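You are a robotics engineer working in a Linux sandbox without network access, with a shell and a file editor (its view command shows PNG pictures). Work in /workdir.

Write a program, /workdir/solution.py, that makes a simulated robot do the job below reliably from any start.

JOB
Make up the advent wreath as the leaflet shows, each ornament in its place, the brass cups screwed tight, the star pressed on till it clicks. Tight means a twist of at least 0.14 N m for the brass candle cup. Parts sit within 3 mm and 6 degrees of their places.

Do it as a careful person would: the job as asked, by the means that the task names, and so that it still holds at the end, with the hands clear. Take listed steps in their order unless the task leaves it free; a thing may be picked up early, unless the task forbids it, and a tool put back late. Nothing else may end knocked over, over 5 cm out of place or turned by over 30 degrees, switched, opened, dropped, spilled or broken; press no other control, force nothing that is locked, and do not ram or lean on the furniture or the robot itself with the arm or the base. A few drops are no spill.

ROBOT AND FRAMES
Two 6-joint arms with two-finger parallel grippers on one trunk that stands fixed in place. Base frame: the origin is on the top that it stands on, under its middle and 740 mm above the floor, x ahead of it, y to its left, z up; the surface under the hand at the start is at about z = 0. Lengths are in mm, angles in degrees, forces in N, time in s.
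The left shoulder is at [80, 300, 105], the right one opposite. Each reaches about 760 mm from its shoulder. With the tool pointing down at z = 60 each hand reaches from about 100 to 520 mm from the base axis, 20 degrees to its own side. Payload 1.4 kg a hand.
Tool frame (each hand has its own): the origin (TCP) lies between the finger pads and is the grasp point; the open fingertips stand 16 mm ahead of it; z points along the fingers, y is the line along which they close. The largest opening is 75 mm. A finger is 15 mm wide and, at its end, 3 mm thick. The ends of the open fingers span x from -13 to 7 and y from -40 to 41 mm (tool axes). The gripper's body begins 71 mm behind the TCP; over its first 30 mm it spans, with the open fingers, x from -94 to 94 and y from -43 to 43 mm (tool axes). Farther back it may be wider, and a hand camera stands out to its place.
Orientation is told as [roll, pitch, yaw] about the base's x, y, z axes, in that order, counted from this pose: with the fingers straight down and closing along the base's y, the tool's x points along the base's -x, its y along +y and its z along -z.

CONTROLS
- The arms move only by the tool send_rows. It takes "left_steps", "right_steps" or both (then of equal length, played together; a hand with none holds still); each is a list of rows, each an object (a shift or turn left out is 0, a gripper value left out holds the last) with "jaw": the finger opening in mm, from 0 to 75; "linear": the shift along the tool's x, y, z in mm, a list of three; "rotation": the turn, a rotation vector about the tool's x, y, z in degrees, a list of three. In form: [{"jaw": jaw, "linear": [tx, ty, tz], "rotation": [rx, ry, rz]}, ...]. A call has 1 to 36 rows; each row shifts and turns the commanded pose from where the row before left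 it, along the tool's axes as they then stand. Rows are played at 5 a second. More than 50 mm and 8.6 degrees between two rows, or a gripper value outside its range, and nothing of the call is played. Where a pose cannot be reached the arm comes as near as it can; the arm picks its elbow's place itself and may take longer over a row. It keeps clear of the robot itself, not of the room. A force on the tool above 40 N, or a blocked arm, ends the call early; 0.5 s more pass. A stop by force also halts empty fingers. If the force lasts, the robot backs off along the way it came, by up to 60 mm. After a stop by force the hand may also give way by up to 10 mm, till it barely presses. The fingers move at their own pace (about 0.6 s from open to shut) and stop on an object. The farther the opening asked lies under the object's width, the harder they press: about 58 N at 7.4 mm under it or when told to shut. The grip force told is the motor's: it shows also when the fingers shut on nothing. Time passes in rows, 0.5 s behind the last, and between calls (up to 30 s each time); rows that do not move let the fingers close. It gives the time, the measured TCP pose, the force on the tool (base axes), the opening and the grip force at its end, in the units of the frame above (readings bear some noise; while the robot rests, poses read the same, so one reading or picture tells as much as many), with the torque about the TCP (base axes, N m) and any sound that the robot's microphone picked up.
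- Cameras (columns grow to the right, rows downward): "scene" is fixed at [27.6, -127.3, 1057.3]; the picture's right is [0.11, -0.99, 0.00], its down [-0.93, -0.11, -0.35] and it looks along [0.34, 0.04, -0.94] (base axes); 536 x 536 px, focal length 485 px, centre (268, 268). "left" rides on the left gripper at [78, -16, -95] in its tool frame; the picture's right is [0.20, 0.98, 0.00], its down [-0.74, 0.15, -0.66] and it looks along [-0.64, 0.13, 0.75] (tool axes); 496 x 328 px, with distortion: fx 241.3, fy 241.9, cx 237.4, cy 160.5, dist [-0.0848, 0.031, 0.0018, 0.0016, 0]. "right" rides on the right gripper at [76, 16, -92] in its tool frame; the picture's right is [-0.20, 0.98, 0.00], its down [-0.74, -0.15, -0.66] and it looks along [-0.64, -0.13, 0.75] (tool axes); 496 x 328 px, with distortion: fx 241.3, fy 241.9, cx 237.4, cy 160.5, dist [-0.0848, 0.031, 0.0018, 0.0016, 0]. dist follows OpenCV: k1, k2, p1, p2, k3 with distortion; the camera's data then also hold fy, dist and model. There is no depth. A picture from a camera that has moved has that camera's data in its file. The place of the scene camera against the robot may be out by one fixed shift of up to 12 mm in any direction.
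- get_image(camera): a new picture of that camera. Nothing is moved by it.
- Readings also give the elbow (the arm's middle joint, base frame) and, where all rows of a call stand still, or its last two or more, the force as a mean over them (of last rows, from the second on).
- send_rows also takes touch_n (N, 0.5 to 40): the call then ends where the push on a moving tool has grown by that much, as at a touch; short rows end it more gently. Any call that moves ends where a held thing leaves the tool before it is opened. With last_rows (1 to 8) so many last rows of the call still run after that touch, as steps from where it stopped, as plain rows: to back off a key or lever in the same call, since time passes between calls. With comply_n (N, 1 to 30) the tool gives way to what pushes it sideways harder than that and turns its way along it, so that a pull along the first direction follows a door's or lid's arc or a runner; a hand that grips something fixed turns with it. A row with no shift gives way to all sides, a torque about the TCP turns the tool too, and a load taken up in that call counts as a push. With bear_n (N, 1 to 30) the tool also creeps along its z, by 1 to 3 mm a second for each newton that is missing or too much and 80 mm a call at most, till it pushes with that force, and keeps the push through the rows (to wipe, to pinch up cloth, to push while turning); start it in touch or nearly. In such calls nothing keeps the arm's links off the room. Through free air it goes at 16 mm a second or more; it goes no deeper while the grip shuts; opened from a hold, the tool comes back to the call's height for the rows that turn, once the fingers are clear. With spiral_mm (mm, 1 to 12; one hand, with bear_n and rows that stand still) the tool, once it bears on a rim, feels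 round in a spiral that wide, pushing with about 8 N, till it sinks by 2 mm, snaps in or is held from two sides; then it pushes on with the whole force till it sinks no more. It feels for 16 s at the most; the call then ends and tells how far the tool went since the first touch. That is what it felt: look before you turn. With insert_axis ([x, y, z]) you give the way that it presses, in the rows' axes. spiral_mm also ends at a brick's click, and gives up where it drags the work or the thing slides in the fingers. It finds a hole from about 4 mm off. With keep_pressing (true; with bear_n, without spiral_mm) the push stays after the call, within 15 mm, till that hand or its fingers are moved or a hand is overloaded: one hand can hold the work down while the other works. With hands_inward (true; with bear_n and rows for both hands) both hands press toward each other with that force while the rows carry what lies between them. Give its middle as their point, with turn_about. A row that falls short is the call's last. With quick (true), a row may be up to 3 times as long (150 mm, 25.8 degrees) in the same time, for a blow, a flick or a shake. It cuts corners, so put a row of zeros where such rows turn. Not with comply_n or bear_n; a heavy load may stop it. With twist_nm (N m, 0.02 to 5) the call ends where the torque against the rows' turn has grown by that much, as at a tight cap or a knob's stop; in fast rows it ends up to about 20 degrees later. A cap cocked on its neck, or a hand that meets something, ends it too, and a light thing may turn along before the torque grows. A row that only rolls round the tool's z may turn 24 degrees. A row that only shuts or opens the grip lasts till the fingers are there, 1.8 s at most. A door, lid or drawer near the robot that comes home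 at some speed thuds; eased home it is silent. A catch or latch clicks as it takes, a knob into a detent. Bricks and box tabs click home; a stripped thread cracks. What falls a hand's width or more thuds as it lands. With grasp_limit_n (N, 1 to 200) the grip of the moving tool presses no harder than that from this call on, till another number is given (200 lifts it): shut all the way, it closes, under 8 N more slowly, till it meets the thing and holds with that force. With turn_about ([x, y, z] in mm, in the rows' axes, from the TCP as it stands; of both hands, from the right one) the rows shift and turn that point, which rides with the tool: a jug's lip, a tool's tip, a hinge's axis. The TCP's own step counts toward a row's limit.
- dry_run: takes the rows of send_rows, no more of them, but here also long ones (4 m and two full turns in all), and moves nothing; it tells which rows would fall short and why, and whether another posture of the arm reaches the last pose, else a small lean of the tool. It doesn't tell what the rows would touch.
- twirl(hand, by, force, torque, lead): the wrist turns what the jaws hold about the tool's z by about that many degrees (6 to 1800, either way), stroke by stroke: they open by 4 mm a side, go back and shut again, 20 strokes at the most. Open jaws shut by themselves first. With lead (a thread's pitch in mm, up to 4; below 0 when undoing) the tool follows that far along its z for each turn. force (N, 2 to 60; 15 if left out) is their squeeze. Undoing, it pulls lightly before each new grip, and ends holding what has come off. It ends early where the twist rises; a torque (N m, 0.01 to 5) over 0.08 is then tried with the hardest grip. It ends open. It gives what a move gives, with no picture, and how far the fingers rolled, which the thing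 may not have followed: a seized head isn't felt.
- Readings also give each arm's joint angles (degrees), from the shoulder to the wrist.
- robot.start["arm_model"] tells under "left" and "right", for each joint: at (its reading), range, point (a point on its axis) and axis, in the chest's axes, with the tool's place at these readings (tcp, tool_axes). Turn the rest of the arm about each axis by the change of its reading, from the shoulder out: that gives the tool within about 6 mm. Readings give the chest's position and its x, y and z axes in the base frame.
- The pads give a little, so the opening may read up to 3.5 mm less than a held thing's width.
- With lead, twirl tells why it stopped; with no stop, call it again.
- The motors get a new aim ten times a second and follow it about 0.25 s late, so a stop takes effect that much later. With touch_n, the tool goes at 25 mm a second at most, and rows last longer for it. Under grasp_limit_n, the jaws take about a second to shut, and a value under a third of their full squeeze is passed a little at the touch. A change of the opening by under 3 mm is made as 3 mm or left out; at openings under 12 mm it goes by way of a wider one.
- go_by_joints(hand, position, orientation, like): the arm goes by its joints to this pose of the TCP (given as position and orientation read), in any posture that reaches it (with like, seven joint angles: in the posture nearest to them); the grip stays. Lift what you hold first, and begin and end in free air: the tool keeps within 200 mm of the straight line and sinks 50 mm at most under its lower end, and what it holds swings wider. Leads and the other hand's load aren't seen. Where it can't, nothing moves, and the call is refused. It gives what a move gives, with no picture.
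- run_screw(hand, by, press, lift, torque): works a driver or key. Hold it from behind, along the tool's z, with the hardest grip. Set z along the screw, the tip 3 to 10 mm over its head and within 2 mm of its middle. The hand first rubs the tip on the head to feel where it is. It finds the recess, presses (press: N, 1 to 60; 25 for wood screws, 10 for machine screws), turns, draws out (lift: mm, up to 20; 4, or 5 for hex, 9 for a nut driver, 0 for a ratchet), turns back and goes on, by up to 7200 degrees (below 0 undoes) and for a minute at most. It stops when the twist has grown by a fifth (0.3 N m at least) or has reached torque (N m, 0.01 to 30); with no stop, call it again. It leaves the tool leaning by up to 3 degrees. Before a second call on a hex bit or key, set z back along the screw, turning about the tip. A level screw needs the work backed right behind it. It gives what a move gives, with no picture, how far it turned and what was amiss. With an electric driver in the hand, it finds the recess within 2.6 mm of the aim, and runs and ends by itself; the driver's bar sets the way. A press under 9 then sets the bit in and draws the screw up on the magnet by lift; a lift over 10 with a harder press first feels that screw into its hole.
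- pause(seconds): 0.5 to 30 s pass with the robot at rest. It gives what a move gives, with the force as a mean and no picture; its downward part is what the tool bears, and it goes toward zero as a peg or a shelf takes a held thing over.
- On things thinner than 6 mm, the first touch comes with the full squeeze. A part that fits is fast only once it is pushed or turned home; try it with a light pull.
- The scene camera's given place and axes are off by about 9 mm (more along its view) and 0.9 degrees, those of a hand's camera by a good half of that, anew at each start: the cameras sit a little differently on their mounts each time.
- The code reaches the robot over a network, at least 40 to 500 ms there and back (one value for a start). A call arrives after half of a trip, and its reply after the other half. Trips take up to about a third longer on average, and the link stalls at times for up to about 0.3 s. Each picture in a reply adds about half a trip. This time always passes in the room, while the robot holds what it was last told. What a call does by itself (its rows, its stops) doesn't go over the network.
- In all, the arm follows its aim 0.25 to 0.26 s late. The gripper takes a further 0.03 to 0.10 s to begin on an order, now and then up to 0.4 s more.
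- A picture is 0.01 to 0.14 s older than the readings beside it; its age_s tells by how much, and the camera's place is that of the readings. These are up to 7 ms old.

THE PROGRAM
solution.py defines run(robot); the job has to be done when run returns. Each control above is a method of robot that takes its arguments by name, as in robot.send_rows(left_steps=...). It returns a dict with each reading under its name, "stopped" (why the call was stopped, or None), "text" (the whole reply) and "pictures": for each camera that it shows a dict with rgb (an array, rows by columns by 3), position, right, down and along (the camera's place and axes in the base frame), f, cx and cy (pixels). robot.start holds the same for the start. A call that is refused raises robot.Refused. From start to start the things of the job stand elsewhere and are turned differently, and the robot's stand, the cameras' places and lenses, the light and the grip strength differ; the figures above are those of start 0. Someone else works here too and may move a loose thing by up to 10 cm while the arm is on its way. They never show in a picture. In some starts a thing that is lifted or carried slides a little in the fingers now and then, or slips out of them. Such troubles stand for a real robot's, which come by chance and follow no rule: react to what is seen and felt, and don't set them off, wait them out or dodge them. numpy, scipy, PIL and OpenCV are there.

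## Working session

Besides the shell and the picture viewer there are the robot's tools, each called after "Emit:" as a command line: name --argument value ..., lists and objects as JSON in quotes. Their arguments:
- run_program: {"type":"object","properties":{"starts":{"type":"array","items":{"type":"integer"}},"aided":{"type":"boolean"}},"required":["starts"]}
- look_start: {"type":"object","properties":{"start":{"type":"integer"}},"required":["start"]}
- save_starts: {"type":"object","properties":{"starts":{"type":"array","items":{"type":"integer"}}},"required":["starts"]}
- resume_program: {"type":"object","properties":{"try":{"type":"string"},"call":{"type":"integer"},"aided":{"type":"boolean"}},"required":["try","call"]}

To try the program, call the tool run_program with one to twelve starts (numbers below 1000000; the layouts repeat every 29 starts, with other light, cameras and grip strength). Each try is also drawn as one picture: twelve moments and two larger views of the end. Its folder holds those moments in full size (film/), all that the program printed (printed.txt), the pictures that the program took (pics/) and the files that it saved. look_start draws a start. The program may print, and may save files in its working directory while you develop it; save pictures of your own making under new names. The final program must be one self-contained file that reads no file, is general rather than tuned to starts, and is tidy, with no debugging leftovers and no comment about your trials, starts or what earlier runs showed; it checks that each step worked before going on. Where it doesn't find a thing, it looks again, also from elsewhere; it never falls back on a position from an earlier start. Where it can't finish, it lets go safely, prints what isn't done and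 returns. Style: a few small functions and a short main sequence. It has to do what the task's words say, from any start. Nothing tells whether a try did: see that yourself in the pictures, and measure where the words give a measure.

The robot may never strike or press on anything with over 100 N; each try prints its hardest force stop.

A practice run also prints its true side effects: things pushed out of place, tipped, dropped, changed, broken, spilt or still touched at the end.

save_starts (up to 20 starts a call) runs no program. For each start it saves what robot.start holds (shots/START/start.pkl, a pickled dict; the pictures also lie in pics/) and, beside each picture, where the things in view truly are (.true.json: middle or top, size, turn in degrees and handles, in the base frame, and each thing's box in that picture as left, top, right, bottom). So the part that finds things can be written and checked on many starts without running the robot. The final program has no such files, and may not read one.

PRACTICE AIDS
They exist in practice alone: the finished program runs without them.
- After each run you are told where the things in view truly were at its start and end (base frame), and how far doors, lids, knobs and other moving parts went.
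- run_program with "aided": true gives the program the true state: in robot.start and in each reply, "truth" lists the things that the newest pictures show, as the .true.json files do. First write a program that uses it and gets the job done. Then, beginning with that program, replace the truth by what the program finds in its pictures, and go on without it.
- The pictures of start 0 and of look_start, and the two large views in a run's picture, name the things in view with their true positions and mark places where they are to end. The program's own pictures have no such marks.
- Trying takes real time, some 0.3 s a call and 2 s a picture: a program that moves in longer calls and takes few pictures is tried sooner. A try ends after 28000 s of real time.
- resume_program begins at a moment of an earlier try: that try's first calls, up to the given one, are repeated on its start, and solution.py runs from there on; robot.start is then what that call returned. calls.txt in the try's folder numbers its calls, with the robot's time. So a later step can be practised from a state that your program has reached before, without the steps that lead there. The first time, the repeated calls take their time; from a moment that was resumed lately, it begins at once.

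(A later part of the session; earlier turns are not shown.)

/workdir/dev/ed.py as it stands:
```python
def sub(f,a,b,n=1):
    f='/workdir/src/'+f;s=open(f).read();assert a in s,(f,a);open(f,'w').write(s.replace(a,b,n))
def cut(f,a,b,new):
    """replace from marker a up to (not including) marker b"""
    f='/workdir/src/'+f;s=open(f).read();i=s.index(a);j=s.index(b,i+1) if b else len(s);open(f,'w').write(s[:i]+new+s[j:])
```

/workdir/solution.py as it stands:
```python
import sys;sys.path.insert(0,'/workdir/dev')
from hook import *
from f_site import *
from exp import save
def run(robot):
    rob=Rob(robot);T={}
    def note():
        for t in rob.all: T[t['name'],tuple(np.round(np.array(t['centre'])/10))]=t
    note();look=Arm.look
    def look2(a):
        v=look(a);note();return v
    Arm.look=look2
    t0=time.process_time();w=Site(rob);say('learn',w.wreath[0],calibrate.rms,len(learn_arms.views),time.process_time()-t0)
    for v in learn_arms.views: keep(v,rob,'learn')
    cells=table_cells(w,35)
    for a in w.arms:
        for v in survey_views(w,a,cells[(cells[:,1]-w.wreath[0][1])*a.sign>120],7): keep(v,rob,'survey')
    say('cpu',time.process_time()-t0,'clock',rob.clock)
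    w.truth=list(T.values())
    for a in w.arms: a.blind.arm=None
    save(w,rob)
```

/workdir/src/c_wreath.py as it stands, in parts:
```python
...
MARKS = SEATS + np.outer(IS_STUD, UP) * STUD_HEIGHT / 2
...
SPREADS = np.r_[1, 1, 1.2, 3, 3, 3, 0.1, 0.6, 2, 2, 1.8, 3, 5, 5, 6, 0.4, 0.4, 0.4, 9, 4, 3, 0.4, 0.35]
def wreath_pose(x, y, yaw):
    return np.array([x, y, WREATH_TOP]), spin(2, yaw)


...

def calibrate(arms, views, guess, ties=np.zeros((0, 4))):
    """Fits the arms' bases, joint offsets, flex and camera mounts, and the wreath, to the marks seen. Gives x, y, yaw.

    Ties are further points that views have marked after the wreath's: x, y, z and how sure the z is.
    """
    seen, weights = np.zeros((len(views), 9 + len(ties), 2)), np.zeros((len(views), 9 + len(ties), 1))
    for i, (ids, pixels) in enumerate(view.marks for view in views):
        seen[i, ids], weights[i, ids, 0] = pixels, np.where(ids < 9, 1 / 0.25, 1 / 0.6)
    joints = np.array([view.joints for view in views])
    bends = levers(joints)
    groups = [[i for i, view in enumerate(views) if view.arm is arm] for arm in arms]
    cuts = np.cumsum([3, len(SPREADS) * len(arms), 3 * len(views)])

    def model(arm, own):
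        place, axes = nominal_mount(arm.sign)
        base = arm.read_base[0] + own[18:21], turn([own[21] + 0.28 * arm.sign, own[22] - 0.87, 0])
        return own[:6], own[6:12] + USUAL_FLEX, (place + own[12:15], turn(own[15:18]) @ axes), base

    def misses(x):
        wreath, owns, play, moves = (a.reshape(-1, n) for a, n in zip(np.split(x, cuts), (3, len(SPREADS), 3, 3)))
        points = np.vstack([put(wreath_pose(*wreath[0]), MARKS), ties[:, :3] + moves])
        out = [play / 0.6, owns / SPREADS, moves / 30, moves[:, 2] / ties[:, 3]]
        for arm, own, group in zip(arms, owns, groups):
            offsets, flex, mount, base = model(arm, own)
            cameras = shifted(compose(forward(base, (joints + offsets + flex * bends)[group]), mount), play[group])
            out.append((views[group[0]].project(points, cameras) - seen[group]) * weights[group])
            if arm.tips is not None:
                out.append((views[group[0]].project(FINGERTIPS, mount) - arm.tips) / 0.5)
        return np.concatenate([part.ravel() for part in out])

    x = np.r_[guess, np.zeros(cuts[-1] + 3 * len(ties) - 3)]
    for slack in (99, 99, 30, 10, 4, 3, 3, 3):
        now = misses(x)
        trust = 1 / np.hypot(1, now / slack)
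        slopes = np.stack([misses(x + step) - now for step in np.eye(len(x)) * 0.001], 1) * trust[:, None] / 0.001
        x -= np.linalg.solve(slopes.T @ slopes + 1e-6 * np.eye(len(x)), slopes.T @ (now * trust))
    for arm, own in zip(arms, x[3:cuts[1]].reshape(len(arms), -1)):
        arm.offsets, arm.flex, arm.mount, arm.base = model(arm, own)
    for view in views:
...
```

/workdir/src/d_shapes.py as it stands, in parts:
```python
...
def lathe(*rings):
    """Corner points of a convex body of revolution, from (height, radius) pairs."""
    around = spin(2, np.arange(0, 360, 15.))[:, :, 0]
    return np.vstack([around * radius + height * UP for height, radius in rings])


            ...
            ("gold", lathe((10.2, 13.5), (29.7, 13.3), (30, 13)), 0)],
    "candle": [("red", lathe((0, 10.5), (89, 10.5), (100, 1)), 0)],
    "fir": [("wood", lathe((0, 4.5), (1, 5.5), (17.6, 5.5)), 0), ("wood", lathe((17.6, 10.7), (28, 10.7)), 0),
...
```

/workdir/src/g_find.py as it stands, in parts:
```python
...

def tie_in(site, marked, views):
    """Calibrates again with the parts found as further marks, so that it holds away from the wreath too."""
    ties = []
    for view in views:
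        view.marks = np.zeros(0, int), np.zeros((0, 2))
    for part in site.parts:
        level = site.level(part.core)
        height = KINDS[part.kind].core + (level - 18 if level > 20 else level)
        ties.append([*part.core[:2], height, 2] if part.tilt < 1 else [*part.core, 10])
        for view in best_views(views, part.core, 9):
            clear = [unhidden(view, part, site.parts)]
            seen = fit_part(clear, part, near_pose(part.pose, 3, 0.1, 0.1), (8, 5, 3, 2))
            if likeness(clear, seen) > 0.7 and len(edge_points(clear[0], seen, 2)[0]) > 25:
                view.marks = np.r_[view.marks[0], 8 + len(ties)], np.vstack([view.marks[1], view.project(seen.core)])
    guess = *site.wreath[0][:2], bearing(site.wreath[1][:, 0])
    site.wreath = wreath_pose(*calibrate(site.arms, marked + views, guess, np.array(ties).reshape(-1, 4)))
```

```bash
cd /workdir; cat dev/hook.py dev/exp.py dev/data.py dev/det.py dev/ed.py dev/crops.py
```

```text
"""development logging: wraps the robot, records calls and views"""
import sys,pickle,numpy as np,time
sys.path.insert(0,'/workdir/src')
np.set_printoptions(precision=2,suppress=True,linewidth=220)
LOGF=None
def say(*a):
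    global LOGF
    if LOGF is None: LOGF=open('dev.txt','w')
    print(*a,file=LOGF,flush=True)
class Rob:
    def __init__(s,robot): s._r=robot;s.start=robot.start;s.Refused=robot.Refused;s.n=0;s.truth={};s.note(robot.start);s.f=open('calls.pkl','wb');s.verbose=False
    def note(s,r):
        if 'truth' in r:
            s.all=r['truth']
            for t in r['truth']: s.truth[t['name']]=t
        if 'clock' in r: s.clock=r['clock']
    def __getattr__(s,name):
        def call(**k):
            r=getattr(s._r,name)(**k);s.n+=name!='dry_run';s.note(r)
            pickle.dump((s.n,name,k,{a:b for a,b in r.items() if a!='pictures'}),s.f);s.f.flush()
            if name!='get_image':
                ex={a:b for a,b in r.items() if not a.startswith(('left_','right_','chest','left joints','right joints')) and a not in('text','pictures','truth','clock') and b is not None}
                if ex or s.verbose:
                    side=k.get('hand') or ('left' if 'left_steps' in k else 'right')
                    say('   #',s.n,name,{a:b for a,b in k.items() if 'steps' not in a},r.get(side+'_position'),'f',r.get(side+'_ft_force'),'t',r.get(side+'_ft_torque'),'w',r.get(side+'_grip_width'),r.get(side+'_gripper_force'),ex)
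            return r
        return call
    def find(s,word): return [t for t in s.all if word in t['name']]
VF=None
def keep(view,rob,tag=''):
    global VF
    if VF is None: VF=open('views.pkl','wb')
    pickle.dump(dict(n=rob.n,tag=tag,side=view.arm.side,rgb=view.rgb,pose=view.pose,joints=view.joints,width=view.width,mount=view.arm.mount,tool=view.arm.pose,focal=view.focal,middle=view.middle,dist=view.dist,truth=getattr(rob,'all',None)),VF);VF.flush()
def loadall(f):
    o=[]
    with open(f,'rb') as h:
        while True:
            try:o.append(pickle.load(h))
            except Exception:return o
"""helpers for physics experiments (aided)"""
import sys;sys.path.insert(0,'/workdir/dev')
from hook import *
from e_plan import *
NAMES={'cup':'brass candle cup','candle':'red advent candle','fir':'tall wooden fir','blue':'blue bauble pick','gold':'gold bauble pick','cone':'pine cone pick','rose':'pink rose pick','star':'tree star'}
PAD=np.array([-1.,0,6])
GRIPS={'cup':(24,50),'candle':(72,40),'fir':(97,34),'blue':(42,46),'gold':(42,46),'cone':(42,52),'rose':(38,54),'star':(22,50)}
class Part:
    def __init__(s,kind,pose): s.kind,s.pose=kind,pose
    def solids(s):
        out=[]
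        for _,p,_ in SHAPES[s.kind]:
            hx,hy,_=abs(p).max(0);r=min(hx,hy);z0,z1=p[:,2].min(),p[:,2].max()
            out.append(solid(compose(s.pose,(UP*(z0+z1)/2,LEVEL)),(hx-r,hy-r,(z1-z0)/2),r))
        return out
    def balls(s,held):
        out=[]
        for _,p,_ in SHAPES[s.kind]:
            r=abs(p[:,:2]).max();z0,z1=p[:,2].min(),p[:,2].max()
            zs=np.linspace(z0+min(r*.7,(z1-z0)/2),z1-min(r*.7,(z1-z0)/2),int((z1-z0)/(r+3))+1)
            out+=[(0,0,z,r) for z in zs]
        return carried(np.array(out),held)
class W: pass
def save(w,rob):
    st={k:v for k,v in w.__dict__.items() if k not in('arms','rob')}
    st['arms']=[{k:v for k,v in a.__dict__.items() if k not in('robot','reply')} for a in w.arms]
    pickle.dump(st,open(f'state{rob.n}.pkl','wb'));say('saved',rob.n)
def begin(robot,state=None,n=0):
    rob=Rob(robot);w=W();w.rob=rob;rob.n=n
    if state:
        st=pickle.load(open(state,'rb'));w.arms=[]
        for d in st.pop('arms'):
            a=Arm.__new__(Arm);a.__dict__.update(d);a.robot=rob;w.arms.append(a)
            if not hasattr(a,'sag'): a.sag=np.zeros(6);a.command=forward(a.root,a.read_q+a.slack)
        w.__dict__.update(st);return w
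    w.arms=[Arm(rob,'left'),Arm(rob,'right')]
    T={}
    def note():
        for t in rob.all: T[t['name'],tuple(np.round(np.array(t['centre'])/10))]=t
    note();x=learn_arms(w.arms);note();w.wreath=wreath_pose(*x);w.parts=[]
    W0=rob.truth['wreath base'];c0=np.array(W0['centre'])+spin(2,W0['yaw']+90)@[8,0,0];sh=np.r_[x[:2]-c0[:2],0];w.shift=sh
    say('wreath',x,sh,calibrate.rms,len(learn_arms.views))
    for v in learn_arms.views: keep(v,rob,'learn')
    for a in w.arms: say(a.offsets,a.mount[0]-nominal_mount(a.sign)[0],a.root-a.read_root)
    for t in T.values():
        for k,nm in NAMES.items():
            if t['name']==nm: w.parts.append(Part(k,(np.r_[t['centre'][:2],max(t['foot_top_z'][0],0)]+sh,LEVEL)));w.parts[-1].t=t
    save(w,rob);return w
def solids(w,arm,but=None):
    return np.array(room_solids(w.wreath)+[s for p in w.parts if p is not but and p.pose is not None for s in p.solids()]+arm_solids(w.arms[arm is w.arms[0]]))
def travel(w,arm,goal,jaw=None,but=None):
    S=solids(w,arm,but);load=arm.held[0].balls(arm.held[1]) if arm.held else None
    path=route(arm,arm.joints(goal) if isinstance(goal,tuple) else goal,lambda q:arm_gap(arm,q,S,jaw or arm.width,0,load))
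    assert arm.follow(path,jaw=jaw)
def grip_pose(kind,heading,lean):
    R=tool_axes(heading,lean);return GRIPS[kind][0]*UP-R@PAD,R
def best_grip(w,arm,part,pose,lean,rise=40,roll=0,heads=np.arange(0,360,10.)):
    g=grip_pose(part.kind,heads,lean);T=(g[0]@pose[1].T+pose[0],pose[1]@g[1])
    q=arm.joints(T);room=np.minimum(arm.room(q),arm.room(arm.joints(shifted(T,rise*UP))))
    gap=arm_gap(arm,q,solids(w,arm,part),GRIPS[part.kind][1])
    sc=np.minimum(np.minimum(gap,22),room*2)-abs(q[:,5]-roll)*.03;i=sc.argmax()
    say('grip',part.kind,arm.side,'head',heads[i],'lean',lean,'gap %.1f room %.1f'%(gap[i],room[i]),q[i])
    return heads[i],sc[i]
def track(w,view,reach=12):
    m=find_marks(view.rgb);P=lambda at:view.project(MARKS@at[1].T+at[0])
    d=norm(P(w.wreath)[:,None]-m[:,:2])+100*(IS_STUD[:,None]!=m[:,2]) if len(m) else np.full((9,1),99.)
    ids=np.flatnonzero(d.min(1)<reach)
    if len(ids)<2: say('track lost');return w.wreath
    px=m[d.argmin(1)[ids],:2];level=(np.r_[w.wreath[0][:2],WREATH_TOP],spin(2,bearing(w.wreath[1][:,0])));pr=near_pose(level,np.array([10,10,2]),1,10)
    w.wreath=refine(lambda at:np.r_[(P(at)[ids]-px).ravel()/.3,pr(at)],level)
    say('track',ids,w.wreath[0],turn_of(w.wreath[1]),'res',abs(P(w.wreath)[ids]-px).max().round(2));return w.wreath
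def tr(w,kind,near=None):
    ts=[t for t in w.rob.all if t['name']==NAMES.get(kind,kind)]
    if not ts: return None
    t=min(ts,key=lambda t:norm(np.array(t['centre'])[:2]-(near[:2] if near is not None else 0)))
    return {k:v for k,v in t.items() if k not in('name','box','size')}
def look(w,arm,tag):
    v=arm.look();keep(v,w.rob,tag);return v
def pick(w,arm,part,lean,force=25,heading=None):
    k=part.kind;h=best_grip(w,arm,part,part.pose,lean)[0] if heading is None else heading
    g=grip_pose(k,h,lean);travel(w,arm,shifted(compose(part.pose,g),45*UP),GRIPS[k][1]);vs=[look(w,arm,k)];p0=part.pose
    pr=near_pose(p0,np.array([10,10,4]),1)
    part.pose=fit_part(vs,SHAPES[k],p0,pr,(25,18,12,8,5,3,2,2));say('fit1',part.pose[0]-p0[0],turn_of(part.pose[1]))
    arm.move(shifted(compose((part.pose[0],LEVEL),g),22*UP));vs.append(look(w,arm,k))
    part.pose=fit_part(vs,SHAPES[k],part.pose,pr,(5,3,2,2));say('fit2',part.pose[0]-p0[0],turn_of(part.pose[1]))
    arm.move(compose((part.pose[0],LEVEL),g),step=8,within=1);look(w,arm,k+' at');arm.set_jaw(0,force)
    held=compose(inverse(arm.pose),part.pose);say('width',arm.width)
    arm.move(shifted(arm.pose,35*UP),step=8);v=look(w,arm,k+' held');part.pose=None;arm.held=part,held;inhand(w,arm,v)
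def inhand(w,arm,v):
    part,held=arm.held;p0=compose(arm.pose,held)
    f=fit_part([v],SHAPES[part.kind],p0,near_pose(p0,2,3),(8,5,3,2,2));h=compose(inverse(arm.pose),f)
    say('inhand',h[0],h[1][:,2],'moved',h[0]-held[0],'tilt',round(angle(f[1][:,2],UP),1),'foot',f[0],tr(w,part.kind,f[0]));arm.held=part,h
def over(w,arm,seat,heading,z):
    part,held=arm.held;foot=compose(w.wreath,(SEATS[seat]+z*UP,LEVEL))[0]
    R=tool_axes(heading,0)@swing(held[1][:,2],-UP);R=swing(R@held[1][:,2],w.wreath[1][:,2])@R
    return foot-R@held[0],R
def over2(w,arm,seat,heading,lean,z):
    part,held=arm.held;foot=compose(w.wreath,(SEATS[seat]+z*UP,LEVEL))[0]
    R=tool_axes(heading,lean);R=swing(R@held[1][:,2],w.wreath[1][:,2])@R
    return foot-R@held[0],R
def rep(w,A,seat,tag,kind):
    r=A.reply;st=r['stopped'];s=A.side
    f=compose(inverse(w.wreath),compose(A.pose,A.held[1]))[0]-SEATS[seat]
    v=look(w,A,tag);say(tag,'foot',f,'f',r[s+'_ft_force'],r[s+'_ft_torque'],'w',A.width,'roll %.0f'%A.q[5],tr(w,kind,A.pose[0]),tr(w,'wreath base')['centre'],st);return v
def watch(w,arm,target,other_eye,count=8000):
    chance=np.random.default_rng(1)
    yaw,lean,side,dist=chance.uniform([-100,-10,-15,190],[100,45,15,330],(count,4)).T
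    axes=tool_axes(bearing(target-arm.root)+yaw,lean,side)
    tools=(target-np.einsum('nij,nj->ni',axes,unit([-0.42,0.1*arm.sign,0.9])*dist[:,None]+arm.mount[0]),axes)
    q=arm.joints(tools);eyes=compose(tools,arm.mount)[0]
    sep=norm(np.cross(unit(eyes-target),unit(other_eye-target)))
    sc=sep-dist/600-.3*unit(eyes-target)[:,2]
    idx=np.flatnonzero(arm.room(q)>5);idx=idx[np.argsort(-sc[idx])][:2500:2]
    S=solids(w,arm);gap=arm_gap(arm,q[idx],S,75)
    ray=target+unit(eyes[idx]-target)[:,None]*np.linspace(45,170,15)[:,None]
    Sp=np.array([s for p in w.parts if p.pose is not None for s in p.solids()])
    los=clearance(np.concatenate([ray,np.zeros(ray.shape[:2]+(1,))],-1),Sp)
    i=idx[np.flatnonzero((gap>20)&(los>8))[0]]
    say('watch',q[i],'eye',eyes[i]-target,'sep %.2f'%sep[i]);travel(w,arm,q[i],75)
KP=np.radians([80,80,80,10,10,10.])
def jac(root,q):
    return (forward(root,q+np.eye(6)*.01)[0]-forward(root,q)[0])/1000/np.radians(.01)
def push(arm,goal,force,steps=4,**k):
    q=arm.joints(goal);d=jac(arm.root,q)@(-force*UP)/KP
    return arm.follow(np.linspace(arm.q,q+d,steps+1)[1:],free=False,**k)
def felt(arm):
    err=backward(arm.read_root,arm.command)-arm.sag-arm.read_q
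    return err,-np.linalg.lstsq(jac(arm.root,arm.q)/(KP*DEAD_BAND)[:,None],err/DEAD_BAND,rcond=None)[0]
def register(w,view,reach=12):
    """wreath-frame camera pose from marks"""
    keepw=w.wreath;seen=track(w,view,reach);w.wreath=keepw
    fix=compose(w.wreath,inverse(seen));view.raw=view.pose;view.pose=compose(fix,view.pose);return fix
"""recorded surveys, for offline tests"""
import sys;sys.path.insert(0,'/workdir/dev')
from hook import *
from f_site import *
from crops import mkview,crop,overlay
from tile import tile
from exp import NAMES
import glob
def layouts(): return sorted(int(f.split('start')[1]) for f in glob.glob('/workdir/runs/02[678]_start*'))
def load(n,cls=None):
    run=glob.glob(f'/workdir/runs/02[678]_start{n}')[0]
    st=pickle.load(open(glob.glob(run+'/state*.pkl')[0],'rb'));cls=cls or Site;s=cls.__new__(cls);s.arms=[]
    for d in st.pop('arms'):
        a=Arm.__new__(Arm);r=d.pop('root',None);a.__dict__.update(d);s.arms.append(a)
        if r is not None: a.base=(r,LEVEL);a.read_base=(d['read_root'],LEVEL);a.flex=np.zeros(6);a.tips=None
    s.__dict__.update(st);s.views=[]
    for d in loadall(run+'/views.pkl'):
        v=mkview(d);v.arm=s.arms[d['side']=='right'];v.tag=d['tag'];s.views.append(v)
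    W0=[t for t in s.truth if t['name']=='wreath base'][0];c0=np.array(W0['centre'])+spin(2,W0['yaw']+90)@[8.7,0,0];s.shift=np.r_[s.wreath[0][:2]-c0[:2],0]
    return s
import sys;sys.path.insert(0,'/workdir/dev')
from data import *
from g_find import *
import os
PASSES=int(os.environ.get('P',2))
def detect(n,verbose=False):
    s=load(n);s.parts=[];s.boards=[];s.note=(print if verbose else lambda *a:0);V=[v for v in s.views if v.tag=='survey'];t0=time.time()
    cells=table_cells(s,35)
    L=[v for v in s.views if v.tag=='learn']
    for v in s.views: v.joints=v.d['joints']
    L=[v for v in L if match_marks(v,0,25)]
    for a in s.arms: a.tips=find_fingertips([v for v in L if v.arm is a])
    w0=s.wreath[0];s.wreath=wreath_pose(*calibrate(s.arms,L,np.r_[w0[:2],0]));s.shift+=s.wreath[0]-w0;print('rms %.2f'%calibrate.rms,end=' ')
    for v in V: v.pose=compose(forward(v.arm.base,v.joints+v.arm.error(v.joints)),v.arm.mount)
    for k in range(PASSES):
        s.parts=[];s.boards=[]
        for a in s.arms:
            own=[v for v in V if v.arm is a];s.boards.append(find_board(s,own,a.sign));find_parts(s,own,cells[(cells[:,1]-s.wreath[0][1])*a.sign>120])
        if k<PASSES-1: w0=s.wreath[0];tie_in(s,L,V);s.shift+=s.wreath[0]-w0;print('rms %.2f'%calibrate.rms,sum(len(v.marks[0]) for v in V),end=' ')
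    for v in s.views: v.masks=None
    pickle.dump((s.wreath,s.parts,s.boards,[(a.offsets,a.flex,a.mount,a.base) for a in s.arms]),open(f'/tmp/site{n}.pkl','wb'))
    s.V=V;s.cpu=time.time()-t0;return s
if __name__=='__main__':
  for n in eval(sys.argv[1]):
    s=detect(n,len(sys.argv)>2);print('==',n,'%.0fs'%s.cpu,'missing',s.missing())
    mid=dict(cup=15,candle=50,fir=57,star=18,blue=28,gold=28,cone=31,rose=24.5);A=[];B=[];T=[]
    for p in s.parts:
        c=put(p.pose,mid[p.kind]*UP);ts=[t for t in s.truth if t['name']==NAMES[p.kind]]
        if not ts: print('no truth',p.kind);continue
        t=min(ts,key=lambda t:norm(t['centre']-c+s.shift));A.append(c);B.append(t['centre']);T.append((p,t))
    A,B=np.array(A),np.array(B);e=A-B-s.shift;c=np.c_[-B[:,1]+s.wreath[0][1],B[:,0]-s.wreath[0][0]];ok=norm(e)<25;a=(e[ok,:2]*c[ok]).sum()/(c[ok]**2).sum();e[:,:2]-=a*c
    print('rms',np.sqrt((e**2).mean(0)).round(1),end=' ');print(' '.join('%s[%.0f %.0f %.0f|%d/%d %.2f]'%(p.kind[:4],*d,p.tilt,t['tilt'],p.score)+('<%d>'%wrap(bearing(p.pose[1][:,0])-t['yaw']-np.degrees(a),180) if p.kind=='star' else '') for (p,t),d in zip(T,e) if norm(d)>3.5 or p.score<.75 or abs(p.tilt-t['tilt'])>4 or p.kind=='star'),end='')
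    for b in s.boards:
        t=[t for t in s.truth if t['name']==b.kind]
        if t: d=b.pose[0]-t[0]['centre']-s.shift;print('  ',b.kind,(d[:2]-a*np.array([-b.pose[0][1]+s.wreath[0][1],b.pose[0][0]-s.wreath[0][0]])).round(),round(bearing(b.pose[1][:,0])-t[0]['yaw']-90-np.degrees(a),1),end='')
    print()
def sub(f,a,b,n=1):
    f='/workdir/src/'+f;s=open(f).read();assert a in s,(f,a);open(f,'w').write(s.replace(a,b,n))
def cut(f,a,b,new):
    """replace from marker a up to (not including) marker b"""
    f='/workdir/src/'+f;s=open(f).read();i=s.index(a);j=s.index(b,i+1) if b else len(s);open(f,'w').write(s[:i]+new+s[j:])
import sys;sys.path.insert(0,'/workdir/dev')
from hook import *
from b_arm import *
from tile import tile
def mkview(d):
    v=View(dict(rgb=d['rgb'],f=d['focal'][0],fy=d['focal'][1],cx=d['middle'][0]+.5,cy=d['middle'][1]+.5,dist=d['dist']),d['pose']);v.d=d;v.width=d['width'];v.covered=hand_mask(v,d['mount'],d['width']);return v
def crop(v,P,half,size=360):
    uv=v.project(np.array(P,float));r=half*241/norm(np.array(P)-v.pose[0]);s=size/(2*r)
    M=np.array([[-s,0,size/2+s*uv[0]],[0,-s,size/2+s*uv[1]]])
    return cv2.warpAffine(v.rgb[:,:,::-1],M,(size,size),flags=cv2.INTER_CUBIC),M
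if __name__=='__main__':
    ims=[];lab=[]
    for d in loadall(sys.argv[1]):
        ts=[t for t in d['truth'] if d['tag'] in t['name']]
        if not ts: continue
        t=min(ts,key=lambda t:norm(np.array(t['centre'])[:2]-d['tool'][0][:2]))
        if sum(l.startswith(d['tag']) for l in lab)>=3:continue
        ims.append(crop(mkview(d),t['centre'],max(t['size'])*.72,330)[0]);lab.append(d['tag']+str(d['n']))
    tile(ims,6,'/workdir/view/a.png',lab)
def overlay(v,shape,pose,half,mid,size=330):
    from d_shapes import outline,edge_points
    im,M=crop(v,pose[0]+pose[1][:,2]*mid,half,size);T=lambda p:tuple(np.round((M@[p[0],p[1],1])*16).astype(int))
    for i,P,px,n in outline(v,shape,pose):
        for p in px: cv2.circle(im,T(p),10,(255,255,0),-1,cv2.LINE_AA,4)
    for p in edge_points(v,shape,pose,3)[1]: cv2.circle(im,T(p),10,(255,0,255),-1,cv2.LINE_AA,4)
    return im
```

View /workdir/start0/pics/000_scene.png

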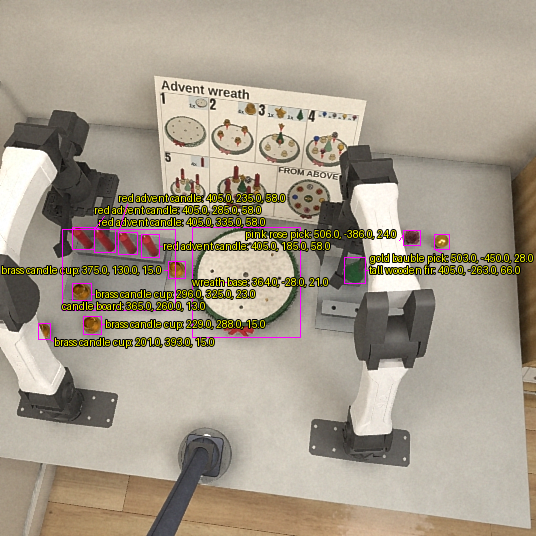

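```bash
cd /workdir; ls runs | tail -30; ls runs/026_start0; cat runs/026_start0/calls.txt | tail -5; cat dev/tile.py dev/offline.py dev/pics.py
```

```text
007_start21
008_start33
008_start50
009_start50
010_start21
011_start21
012_start21
013_start21
014_start21
015_start21
016_start21
017_start21
018_start21
019_start21
020_start21
021_start21
022_start21
023_start21
024_start21
025_start21
026_start0
026_start1
026_start14
026_start17
026_start2
026_start23
026_start24
026_start25
026_start5
026_start6
calls.pkl
calls.txt
dev.txt
film
film.png
pics
printed.txt
solution.py
state75.pkl
views.pkl
71 126.8 s send_rows
72 127.0 s get_image
73 129.7 s send_rows
74 129.8 s get_image
75 133.8 s send_rows
import cv2,sys,numpy as np,os
def tile(ims,cols,out,labels=None):
    h=max(i.shape[0] for i in ims);w=max(i.shape[1] for i in ims)
    rows=(len(ims)+cols-1)//cols
    o=np.zeros((rows*h,cols*w,3),np.uint8)
    for k,i in enumerate(ims):
        i=i.copy()
        if labels: cv2.putText(i,str(labels[k]),(3,14),0,.5,(0,255,255),1)
        o[k//cols*h:k//cols*h+i.shape[0],k%cols*w:k%cols*w+i.shape[1]]=i
    cv2.imwrite(out,o)
if __name__=='__main__':
    out,cols,s=sys.argv[1],int(sys.argv[2]),float(sys.argv[3])
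    fs=sys.argv[4:]
    tile([cv2.resize(cv2.imread(f),None,fx=s,fy=s,interpolation=cv2.INTER_CUBIC if s>=1 else cv2.INTER_AREA) for f in fs],cols,out,[os.path.basename(f)[:-4] for f in fs])
"""scenes from truth, for offline tests"""
import sys;sys.path.insert(0,'/workdir/dev')
from hook import *
import json,glob
def things(n):
    out={}
    for f in sorted(glob.glob(f'/workdir/shots/{n}/pics/*.true.json')):
        for t in json.load(open(f))['things']: out[t['name'],tuple(t['centre'])]=t
    return list(out.values())
if __name__=='__main__':
    for n in range(29):
        T=things(n);w=[t for t in T if 'wreath' in t['name']][0]
        print(n,w['centre'][:2],w['yaw'],[(t['name'][:4],[round(a-b) for a,b in zip(t['centre'][:2],w['centre'])],t['yaw']) for t in T if 'board' in t['name']],len(T))
from crops import *
D=loadall(sys.argv[1]+'/views.pkl');sel=eval(sys.argv[2]) if len(sys.argv)>2 else range(len(D));cols=int(sys.argv[3]) if len(sys.argv)>3 else 3;s=float(sys.argv[4]) if len(sys.argv)>4 else 1
tile([cv2.resize(D[i]['rgb'][::-1,::-1,::-1],None,fx=s,fy=s,interpolation=cv2.INTER_CUBIC if s>=1 else cv2.INTER_AREA) for i in sel],cols,'/workdir/view/a.png',[f"{i} {D[i]['tag']} #{D[i]['n']}" for i in sel])
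```

```bash
cd /workdir; export PYTHONPATH=/workdir/dev; python - <<'E'
from ed import *
sub('d_shapes.py','lathe((0, 10.5), (89, 10.5), (100, 1))','lathe((0, 10.5), (92, 10.5), (101, 1))')
cut('g_find.py','\n\ndef tie_in',None,'')
cut('c_wreath.py','def calibrate(','    joints = np.array([view.joints','''def calibrate(arms, views, guess):
    """Fits the arms' bases, joint offsets, flex and camera mounts, and the wreath, to the marks seen. Gives x, y, yaw."""
    seen, weights = np.zeros((len(views), 9, 2)), np.zeros((len(views), 9, 1))
    for i, (ids, pixels) in enumerate(view.marks for view in views):
        seen[i, ids], weights[i, ids] = pixels, 1 / 0.25
''')
sub('c_wreath.py','cuts = np.cumsum([3, len(SPREADS) * len(arms), 3 * len(views)])','cuts = [3, 3 + len(SPREADS) * len(arms)]')
sub('c_wreath.py','''        wreath, owns, play, moves = (a.reshape(-1, n) for a, n in zip(np.split(x, cuts), (3, len(SPREADS), 3, 3)))
        points = np.vstack([put(wreath_pose(*wreath[0]), MARKS), ties[:, :3] + moves])
        out = [play / 0.6, owns / SPREADS, moves / 30, moves[:, 2] / ties[:, 3]]
''','''        wreath, owns, play = (a.reshape(-1, n) for a, n in zip(np.split(x, cuts), (3, len(SPREADS), 3)))
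        points = put(wreath_pose(*wreath[0]), MARKS)
        out = [play / 0.6, owns / SPREADS]
''')
sub('c_wreath.py','x = np.r_[guess, np.zeros(cuts[-1] + 3 * len(ties) - 3)]','x = np.r_[guess, np.zeros(len(SPREADS) * len(arms) + 3 * len(views))]')
E
sed -i "s/PASSES=int(os.environ.get('P',2))/PASSES=1/" dev/det.py; OMP_NUM_THREADS=1 timeout 500 python dev/det.py "layouts()"
```

```text
Traceback (most recent call last):
  File "/workdir/dev/det.py", line 2, in <module>
    from data import *
  File "/workdir/dev/data.py", line 4, in <module>
    from f_site import *
  File "/workdir/src/f_site.py", line 1, in <module>
    from e_plan import *
  File "/workdir/src/e_plan.py", line 1, in <module>
    from d_shapes import *
  File "/workdir/src/d_shapes.py", line 1, in <module>
    from c_wreath import *
  File "/workdir/src/c_wreath.py", line 1, in <module>
    from b_arm import *
  File "/workdir/src/b_arm.py", line 1, in <module>
    from a_geometry import *
  File "/workdir/src/a_geometry.py", line 10, in <module>
    import cv2
ModuleNotFoundError: No module named 'cv2'
```

```bash
cd /workdir; grep -l twist_nm runs/*/solution.py; grep -l "star" runs/02*/solution.py | head; for r in $(grep -l twist_nm runs/*/solution.py | tail -1); do cat $r; tail -25 $(dirname $r)/dev.txt | cut -c1-250; done
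```

```text
runs/014_start21/solution.py
runs/016_start21/solution.py
runs/017_start21/solution.py
runs/018_start21/solution.py
runs/020_start21/solution.py
runs/021_start21/solution.py
runs/022_start21/solution.py
runs/023_start21/solution.py
runs/024_start21/solution.py
runs/025_start21/solution.py
import sys;sys.path.insert(0,'/workdir/dev')
from exp import *
def run(robot):
    w=begin(robot,'/workdir/runs/017_start21/state165.pkl',165);L,R=w.arms;rob=w.rob;seat=3;h=40
    def foot(): return compose(inverse(w.wreath),compose(L.pose,L.held[1]))[0]-SEATS[seat]
    def rep(tag):
        r=L.reply;st=r['stopped'];ex=[ (k,x) for k,x in r.items() if 'sound' in k or 'hear' in k]
        v=look(w,L,tag);say(tag,'foot',foot(),'f',r['left_ft_force'],r['left_ft_torque'],'w',L.width,'roll %.1f'%L.q[5],tr(w,'cup',L.pose[0]),tr(w,'wreath base')['centre'],tr(w,'wreath base')['yaw'],st,ex);return v
    for stroke in range(5):
        if stroke:
            L.set_jaw(40)
            L.follow([L.joints(over(w,L,seat,a,7)) for a in np.linspace(h,40,28)[1:]]);h=40
            v=rep('back');track(w,v)
            L.follow(L.run_up(over(w,L,seat,h,5),8));L.set_jaw(0,40);rep('shut');w.h=h;save(w,rob)
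        off=np.r_[foot()[:2],0];z=foot()[2]-1
        ok=L.follow([L.joints(shifted(over(w,L,seat,a,z),off)) for a in np.linspace(h,h-200,36)[1:]],free=False,twist_nm=0.2);h-=200;rep('turned')
        if not ok:
                h=bearing(-L.pose[1][:,0])
                for j in range(8):
                    L.follow([L.joints(shifted(over(w,L,seat,a,z),off)) for a in np.linspace(h,h-3,3)[1:]],free=False);h-=3;rep('more')
                return
turned foot [ 1.31 -0.76  3.14] f [0.7, -3.7, 2.9] [-0.24, 0.06, 0.07] w 25.5 roll 101.6 {'centre': [252.0, 95.0, 50.0], 'yaw': 21.0, 'tilt': 0, 'foot_top_z': [35.0, 65.0]} [295.0, 43.0, 21.0] -90.0 None []
back foot [0.17 0.54 6.36] f [4.5, -3.7, 2.0] [0.07, -0.07, -0.02] w 40.5 roll -76.5 {'centre': [252.0, 95.0, 50.0], 'yaw': 22.0, 'tilt': 0, 'foot_top_z': [35.0, 65.0]} [295.0, 43.0, 21.0] -90.0 None []
track [0 2 4 8] [298.16  42.87  34.88] [ 0.12  0.39 -0.37] res 0.17
shut foot [0.86 0.15 3.69] f [0.1, 0.9, 1.4] [0.2, 0.18, -0.04] w 26.4 roll -76.6 {'centre': [252.0, 95.0, 50.0], 'yaw': 22.0, 'tilt': 0, 'foot_top_z': [35.0, 65.0]} [295.0, 43.0, 21.0] -90.0 None []
saved 173
turned foot [ 1.79 -0.99  3.87] f [0.7, -3.9, 2.3] [-0.11, -0.07, 0.09] w 26.0 roll 101.1 {'centre': [252.0, 95.0, 49.0], 'yaw': -167.0, 'tilt': 0, 'foot_top_z': [34.0, 64.0]} [295.0, 43.0, 21.0] -90.0 None []
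back foot [0.18 0.06 7.78] f [2.6, -1.9, 1.1] [0.0, 0.04, -0.02] w 40.1 roll -76.1 {'centre': [252.0, 95.0, 49.0], 'yaw': -167.0, 'tilt': 0, 'foot_top_z': [34.0, 64.0]} [295.0, 43.0, 21.0] -90.0 None []
track [0 2 4 8] [298.54  42.83  34.75] [ 0.11  0.35 -0.31] res 0.17
shut foot [ 0.05 -0.06  3.37] f [0.0, 1.1, 1.5] [0.16, 0.11, -0.02] w 26.0 roll -76.8 {'centre': [252.0, 95.0, 49.0], 'yaw': -167.0, 'tilt': 0, 'foot_top_z': [34.0, 64.0]} [295.0, 43.0, 21.0] -90.0 None []
saved 181
   # 182 send_rows {'twist_nm': 0.2} [251.0, 92.8, 64.4] f [2.4, -1.9, 1.9] t [0.12, 0.04, 0.01] w 25.8 30.1 {'stopped': 'stopped in row 3 (left hand): the torque grew by the amount asked; the commanded pose is now the measured one', 'stopped in row 
turned foot [0.42 0.29 3.51] f [2.4, -1.9, 1.9] [0.12, 0.04, 0.01] w 25.8 roll -74.2 {'centre': [252.0, 95.0, 49.0], 'yaw': -173.0, 'tilt': 0, 'foot_top_z': [34.0, 64.0]} [295.0, 43.0, 21.0] -90.0 stopped in row 3 (left hand): the torque grew by the 
more foot [0.32 0.02 3.4 ] f [-1.8, 2.1, -4.2] [0.07, 0.19, 0.23] w 25.8 roll -73.8 {'centre': [252.0, 95.0, 49.0], 'yaw': -173.0, 'tilt': 0, 'foot_top_z': [34.0, 64.0]} [295.0, 43.0, 21.0] -90.0 None []
more foot [0.65 0.09 3.34] f [-0.4, 1.7, -1.9] [0.05, 0.14, 0.33] w 25.8 roll -71.2 {'centre': [252.0, 95.0, 49.0], 'yaw': -175.0, 'tilt': 0, 'foot_top_z': [34.0, 64.0]} [295.0, 43.0, 21.0] -90.0 None []
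more foot [0.6  0.01 3.46] f [-1.7, 2.1, -2.2] [0.21, 0.24, 0.43] w 25.8 roll -69.1 {'centre': [252.0, 95.0, 49.0], 'yaw': -176.0, 'tilt': 0, 'foot_top_z': [34.0, 64.0]} [295.0, 43.0, 21.0] -90.0 None []
more foot [0.57 0.08 3.56] f [-2.3, 2.7, -3.2] [0.07, 0.15, 0.42] w 26.0 roll -65.9 {'centre': [252.0, 95.0, 49.0], 'yaw': -176.0, 'tilt': 0, 'foot_top_z': [34.0, 64.0]} [295.0, 43.0, 21.0] -90.0 None []
more foot [ 0.32 -0.14  3.65] f [-2.1, 2.8, -4.3] [0.18, 0.14, 0.38] w 26.2 roll -62.9 {'centre': [252.0, 95.0, 49.0], 'yaw': -176.0, 'tilt': 0, 'foot_top_z': [34.0, 64.0]} [295.0, 43.0, 21.0] -90.0 None []
more foot [ 0.46 -0.13  3.65] f [-2.0, 1.7, -2.9] [0.32, 0.2, 0.3] w 26.4 roll -60.0 {'centre': [252.0, 95.0, 49.0], 'yaw': -176.0, 'tilt': 0, 'foot_top_z': [34.0, 64.0]} [295.0, 43.0, 21.0] -90.0 None []
more foot [ 0.15 -0.28  3.82] f [-0.4, -0.5, -1.8] [0.25, 0.15, 0.24] w 26.4 roll -56.7 {'centre': [252.0, 95.0, 49.0], 'yaw': -176.0, 'tilt': 0, 'foot_top_z': [34.0, 64.0]} [295.0, 43.0, 21.0] -90.0 None []
more foot [ 0.25 -0.31  3.68] f [-0.9, 1.6, -0.8] [0.3, 0.18, 0.21] w 26.4 roll -54.2 {'centre': [252.0, 95.0, 49.0], 'yaw': -176.0, 'tilt': 0, 'foot_top_z': [34.0, 64.0]} [295.0, 43.0, 21.0] -90.0 None []
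```

```bash
cd /workdir; cat runs/025_start21/solution.py; tail -22 runs/025_start21/dev.txt | cut -c1-260; echo; cat runs/024_start21/solution.py
```

```text
import sys;sys.path.insert(0,'/workdir/dev')
from exp import *
def run(robot):
    w=begin(robot,'/workdir/runs/018_start21/state181.pkl',181);L,R=w.arms;rob=w.rob;seat=3
    cup=L.held[0];L.held=None;L.set_jaw(42);L.move(shifted(L.pose,40*UP));cup.pose=compose(w.wreath,(SEATS[seat],LEVEL))
    c=min([p for p in w.parts if p.kind=='candle'],key=lambda p:p.pose[0][1]);lean=12
    full=SHAPES['candle'];SHAPES['candle']=[('red',lathe((19,10.5),(84,10.5),(93,1)),0)]
    pick(w,L,c,lean,58);SHAPES['candle']=full
    h,_=best_grip(w,L,c,compose(w.wreath,(SEATS[seat]+31*UP,LEVEL)),lean)
    foot=lambda:compose(inverse(w.wreath),compose(L.pose,L.held[1]))[0]-SEATS[seat]
    travel(w,L,over2(w,L,seat,h,lean,45));v=look(w,L,'over');track(w,v);inhand(w,L,v)
    watch(w,R,cup.pose[0]+30*UP,v.pose[0]);look(w,R,'side');w.h=h;save(w,rob)
    for z in (36,26,20,14,8):
        L.move(over2(w,L,seat,h,lean,z),step=3,free=False);v=rep(w,L,seat,'in %d'%z,'candle');look(w,R,'side');say(felt(L))
    at=L.pose
    for f in (5,10,15):
        push(L,at,f);rep(w,L,seat,'push %d'%f,'candle')
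    L.move(at,step=1,free=False);L.set_jaw(40);rep(w,L,seat,'open','candle');L.move(shifted(L.pose,40*UP));look(w,R,'side');L.held=None;c.pose=compose(w.wreath,(SEATS[seat]+10*UP,LEVEL))
    travel(w,L,HOME)
    for kind in ('rose','cone','blue'):
        c=[p for p in w.parts if p.kind==kind][0];h=best_grip(w,R,c,c.pose,12)[0];g=grip_pose(kind,h,12)
        travel(w,R,shifted(compose(c.pose,g),30*UP),56);v=look(w,R,kind);c.pose=fit_part([v],SHAPES[kind],c.pose,near_pose(c.pose,np.array([10,10,2]),1),(25,18,12,8,5,3,2,2))
        R.move(compose((c.pose[0],LEVEL),g),step=8,within=1)
        for f in (12,25,40,58): R.set_jaw(0,f);say(kind,f,R.width,R.reply['right_gripper_force'])
        look(w,R,kind);R.set_jaw(56);R.move(shifted(R.pose,40*UP));look(w,R,kind)
(array([-0.1 ,  1.58,  1.32, -1.9 , -0.37, -0.35]), array([-1.34,  1.2 ,  8.53]))
push 5 foot [-2.2   2.78 16.34] f [-1.0, -0.5, 8.1] [-0.01, 0.05, -0.05] w 19.8 roll 3 {'centre': [251.0, 96.0, 95.0], 'yaw': -70.0, 'tilt': 1, 'foot_top_z': [45.0, 145.0]} [295.0, 43.0, 21.0] None
push 10 foot [-2.79  2.72 16.04] f [-1.5, 1.7, 9.6] [-0.07, -0.06, 0.0] w 19.8 roll 3 {'centre': [251.0, 96.0, 95.0], 'yaw': -70.0, 'tilt': 1, 'foot_top_z': [45.0, 145.0]} [295.0, 43.0, 21.0] None
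   # 218 send_rows {} [248.3, 98.8, 133.2] f [1.2, -0.6, 13.4] t [0.02, 0.05, 0.02] w 19.8 53.6 {'left hand out of reach, approached as far as the arm can': 'row 4 (row 4: the arm would meet the other arm; short by 7.0 mm and 2.0 degrees)'}
push 15 foot [-2.79  2.72 15.94] f [1.2, -0.6, 13.4] [0.02, 0.05, 0.02] w 19.8 roll 3 {'centre': [251.0, 96.0, 95.0], 'yaw': -70.0, 'tilt': 1, 'foot_top_z': [45.0, 145.0]} [295.0, 43.0, 21.0] None
open foot [-14.45  14.75   1.66] f [0.5, 0.0, 1.4] [-0.06, -0.05, -0.01] w 39.7 roll 2 {'centre': [252.0, 95.0, 95.0], 'yaw': -70.0, 'tilt': 0, 'foot_top_z': [45.0, 145.0]} [295.0, 43.0, 21.0] None
grip rose right head 10.0 lean 12 gap 30.5 room 30.4 [ 11.4  -14.32 132.36  49.97   0.29   1.37]
rose 12 33.8 8.4
rose 25 32.7 22.7
   # 232 send_rows {'grasp_limit_n': 40} [270.6, -258.6, 53.5] f [-2.0, -0.7, 0.3] t [-0.05, 0.01, 0.03] w 30.2 28.9 {'heard': 'crack'}
rose 40 30.2 28.9
rose 58 24.3 44.6
grip cone right head 340.0 lean 12 gap 40.9 room 33.6 [-20.36   4.1  116.66  47.24  -0.07  -0.35]
cone 12 30.8 7.4
cone 25 30.4 26.6
cone 40 30.2 32.0
cone 58 30.0 52.8
grip blue right head 0.0 lean 12 gap 23.9 room 31.1 [ 3.06 18.07 99.77 50.17  0.64  3.  ]
blue 12 28.9 12.8
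blue 25 28.9 21.1
blue 40 28.9 32.4
blue 58 28.9 53.1

import sys;sys.path.insert(0,'/workdir/dev')
from exp import *
def run(robot):
    w=begin(robot,'/workdir/runs/018_start21/state181.pkl',181);L,R=w.arms;rob=w.rob;seat=3
    cup=L.held[0];L.held=None;L.set_jaw(42);L.move(shifted(L.pose,40*UP));cup.pose=compose(w.wreath,(SEATS[seat],LEVEL))
    c=min([p for p in w.parts if p.kind=='candle'],key=lambda p:p.pose[0][1]);lean=12
    pick(w,L,c,lean,58)
    h,_=best_grip(w,L,c,compose(w.wreath,(SEATS[seat]+31*UP,LEVEL)),lean)
    foot=lambda:compose(inverse(w.wreath),compose(L.pose,L.held[1]))[0]-SEATS[seat]
    travel(w,L,over2(w,L,seat,h,lean,45));v=look(w,L,'over');track(w,v);inhand(w,L,v)
    watch(w,R,cup.pose[0]+30*UP,v.pose[0]);look(w,R,'side');w.h=h;save(w,rob)
    for z in (36,26,20,14,8):
        L.move(over2(w,L,seat,h,lean,z),step=3,free=False);v=rep(w,L,seat,'in %d'%z,'candle');look(w,R,'side');say(felt(L))
    at=L.pose
    for f in (5,10,15):
        push(L,at,f);rep(w,L,seat,'push %d'%f,'candle')
    L.move(at,step=1,free=False);L.set_jaw(40);rep(w,L,seat,'open','candle');L.move(shifted(L.pose,40*UP));look(w,R,'side');L.held=None;c.pose=compose(w.wreath,(SEATS[seat]+10*UP,LEVEL))
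    travel(w,L,HOME)
    for kind in ('rose','cone','blue'):
        c=[p for p in w.parts if p.kind==kind][0];h=best_grip(w,R,c,c.pose,12)[0];g=grip_pose(kind,h,12)
        travel(w,R,shifted(compose(c.pose,g),30*UP),56);v=look(w,R,kind);c.pose=fit_part([v],SHAPES[kind],c.pose,near_pose(c.pose,np.array([10,10,2]),1),(25,18,12,8,5,3,2,2))
        R.move(compose((c.pose[0],LEVEL),g),step=8,within=1)
        for f in (12,25,40,58): R.set_jaw(0,f);say(kind,f,R.width,R.reply['right_gripper_force'])
        look(w,R,kind);R.set_jaw(56);R.move(shifted(R.pose,40*UP));look(w,R,kind)
```

```bash
cd /workdir; cat runs/023_start21/solution.py; tail -14 runs/023_start21/dev.txt | cut -c1-240; echo; cat runs/022_start21/solution.py | tail -25
```

```text
import sys;sys.path.insert(0,'/workdir/dev')
from exp import *
def run(robot):
    w=begin(robot,'/workdir/runs/022_start21/state104.pkl',104);L,R=w.arms;rob=w.rob
    s=R.held[0];R.held=None;fir=[p for p in w.parts if p.kind=='fir'][0]
    s.pose=(fir.pose[0]+106.6*UP,spin(2,67));travel(w,L,HOME,75)
    def G(pose,lean=12,z=20):
        Rt=tool_axes(bearing(pose[1][:,0]),lean);return pose[0]+z*UP-Rt@[0,0,8],Rt
    say(R.joints(G(s.pose)),R.room(R.joints(G(s.pose))),R.room(R.joints(shifted(G(s.pose),30*UP))))
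    travel(w,R,shifted(G(s.pose,25),40*UP),30);v=look(w,R,'above');register(w,v);p0=s.pose
    s.pose=fit_part([v],SHAPES['star'],p0,near_pose(p0,np.array([5,5,1]),1,10),(12,8,5,3,2,2));say(s.pose[0]-p0[0],turn_of(s.pose[1]))
    fix=compose(v.raw,inverse(v.pose));s.pose=compose(fix,s.pose);s.pose=s.pose[0],spin(2,bearing(s.pose[1][:,0]))
    R.move(G(s.pose),step=6,within=1);look(w,R,'at');R.set_jaw(0,40);say('width',R.width,tr(w,'star'));look(w,R,'shut')
    s.pose=s.pose[0],spin(2,90);R.move(G(s.pose));look(w,R,'turned');say(tr(w,'star'),tr(w,'fir'));save(w,rob)
    for f in (4,8,12,16,20,25,30):
        push(R,G(s.pose),f);say(f,R.pose[0]-G(s.pose)[0],R.reply['right_ft_force'],felt(R));look(w,R,'p%d'%f);say(tr(w,'star'),tr(w,'fir'))
    R.move(G(s.pose),free=False);R.set_jaw(30);R.move(shifted(G(s.pose,25),40*UP));look(w,R,'away');say(tr(w,'star'),tr(w,'fir'));save(w,rob)
4 [-1.33  0.36 -1.05] [-4.0, -6.2, 2.1] (array([-0.07,  1.63,  0.93,  0.16,  0.3 , -0.28]), array([-0.39,  0.24,  5.63]))
{'centre': [304.0, 43.0, 140.0], 'yaw': 90.0, 'tilt': 1, 'foot_top_z': [122.0, 158.0]} {'centre': [305.0, 43.0, 73.0], 'yaw': -29.0, 'tilt': 0, 'foot_top_z': [16.0, 130.0]}
8 [-1.76  0.76 -1.33] [0.3, 3.4, 11.6] (array([-0.3 ,  2.99,  1.22,  1.04, -0.13, -0.05]), array([0.04, 0.57, 9.6 ]))
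{'centre': [304.0, 43.0, 140.0], 'yaw': 90.0, 'tilt': 0, 'foot_top_z': [122.0, 158.0]} {'centre': [305.0, 42.0, 73.0], 'yaw': -29.0, 'tilt': 0, 'foot_top_z': [17.0, 130.0]}
12 [-1.86  0.32 -2.  ] [-1.9, -1.4, 10.7] (array([-0.27,  4.18,  1.67,  1.25,  0.52,  0.31]), array([-0.26,  0.93, 13.25]))
{'centre': [305.0, 43.0, 140.0], 'yaw': 90.0, 'tilt': 0, 'foot_top_z': [122.0, 158.0]} {'centre': [305.0, 42.0, 73.0], 'yaw': -29.0, 'tilt': 0, 'foot_top_z': [16.0, 130.0]}
16 [-1.79  0.65 -2.74] [-4.1, -4.7, 13.0] (array([-0.25,  4.81,  3.05,  0.93,  0.46,  0.07]), array([-0.38,  0.77, 16.95]))
{'centre': [305.0, 43.0, 140.0], 'yaw': 90.0, 'tilt': 0, 'foot_top_z': [122.0, 158.0]} {'centre': [305.0, 43.0, 73.0], 'yaw': -30.0, 'tilt': 0, 'foot_top_z': [16.0, 130.0]}
20 [-1.81  0.7  -3.14] [0.1, 0.6, 20.2] (array([-0.28,  5.97,  3.61,  1.16,  0.15, -0.6 ]), array([-0.35,  0.8 , 20.96]))
{'centre': [305.0, 43.0, 140.0], 'yaw': 90.0, 'tilt': 0, 'foot_top_z': [122.0, 158.0]} {'centre': [305.0, 42.0, 73.0], 'yaw': -30.0, 'tilt': 0, 'foot_top_z': [16.0, 130.0]}
25 [-2.99  0.45 -5.42] [-3.5, -3.3, 21.9] (array([-0.24,  7.28,  4.16,  1.32, -0.23, -0.5 ]), array([ 0.11,  0.78, 25.23]))
{'centre': [305.0, 43.0, 140.0], 'yaw': 90.0, 'tilt': 0, 'foot_top_z': [122.0, 158.0]} {'centre': [305.0, 43.0, 73.0], 'yaw': -30.0, 'tilt': 0, 'foot_top_z': [16.0, 130.0]}
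30 [-2.86  0.98 -9.78] [0.4, 1.2, 29.5] (array([-0.25,  7.85,  5.42,  1.2 , -0.14, -0.51]), array([ 0.22,  1.07, 28.57]))
{'centre': [305.0, 43.0, 140.0], 'yaw': 90.0, 'tilt': 0, 'foot_top_z': [122.0, 158.0]} {'centre': [305.0, 43.0, 73.0], 'yaw': -30.0, 'tilt': 0, 'foot_top_z': [16.0, 130.0]}

import sys;sys.path.insert(0,'/workdir/dev')
from exp import *
def run(robot):
    w=begin(robot,'/workdir/runs/021_start21/state86.pkl',86);L,R=w.arms;rob=w.rob
    s=R.held[0];fir=[p for p in w.parts if p.kind=='fir'][0];F=fir.pose
    def see():
        nonlocal F
        v=look(w,R,'own');F=fit_part([v],SHAPES['fir'],F,near_pose((F[0],LEVEL),np.array([8,8,1.5]),1),(12,8,5,3,2,2));inhand(w,R,v)
        top=F[0]+114*F[1][:,2];say('top',top,'foot-top',compose(R.pose,R.held[1])[0]-top,tr(w,'fir'),felt(R));return top
    goal=lambda top,z:compose((top+z*UP,spin(2,w.yaw)),inverse(R.held[1]))
    top=see();R.follow(R.run_up(goal(top,6),8));top=see();look(w,L,'side')
    R.follow(R.run_up(goal(top,-4),14),free=False);see();look(w,L,'side')
    for z in (-9,-14):
        R.move(goal(top,z),step=2,free=False);see();look(w,L,'side')
    R.move(R.pose,free=False);save(w,rob)
    R.set_jaw(46);look(w,L,'open');say(tr(w,'star'),tr(w,'fir'))
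    R.move(shifted(R.pose,-25*R.pose[1][:,2]));look(w,L,'away');say(tr(w,'star'),tr(w,'fir'));save(w,rob)
```

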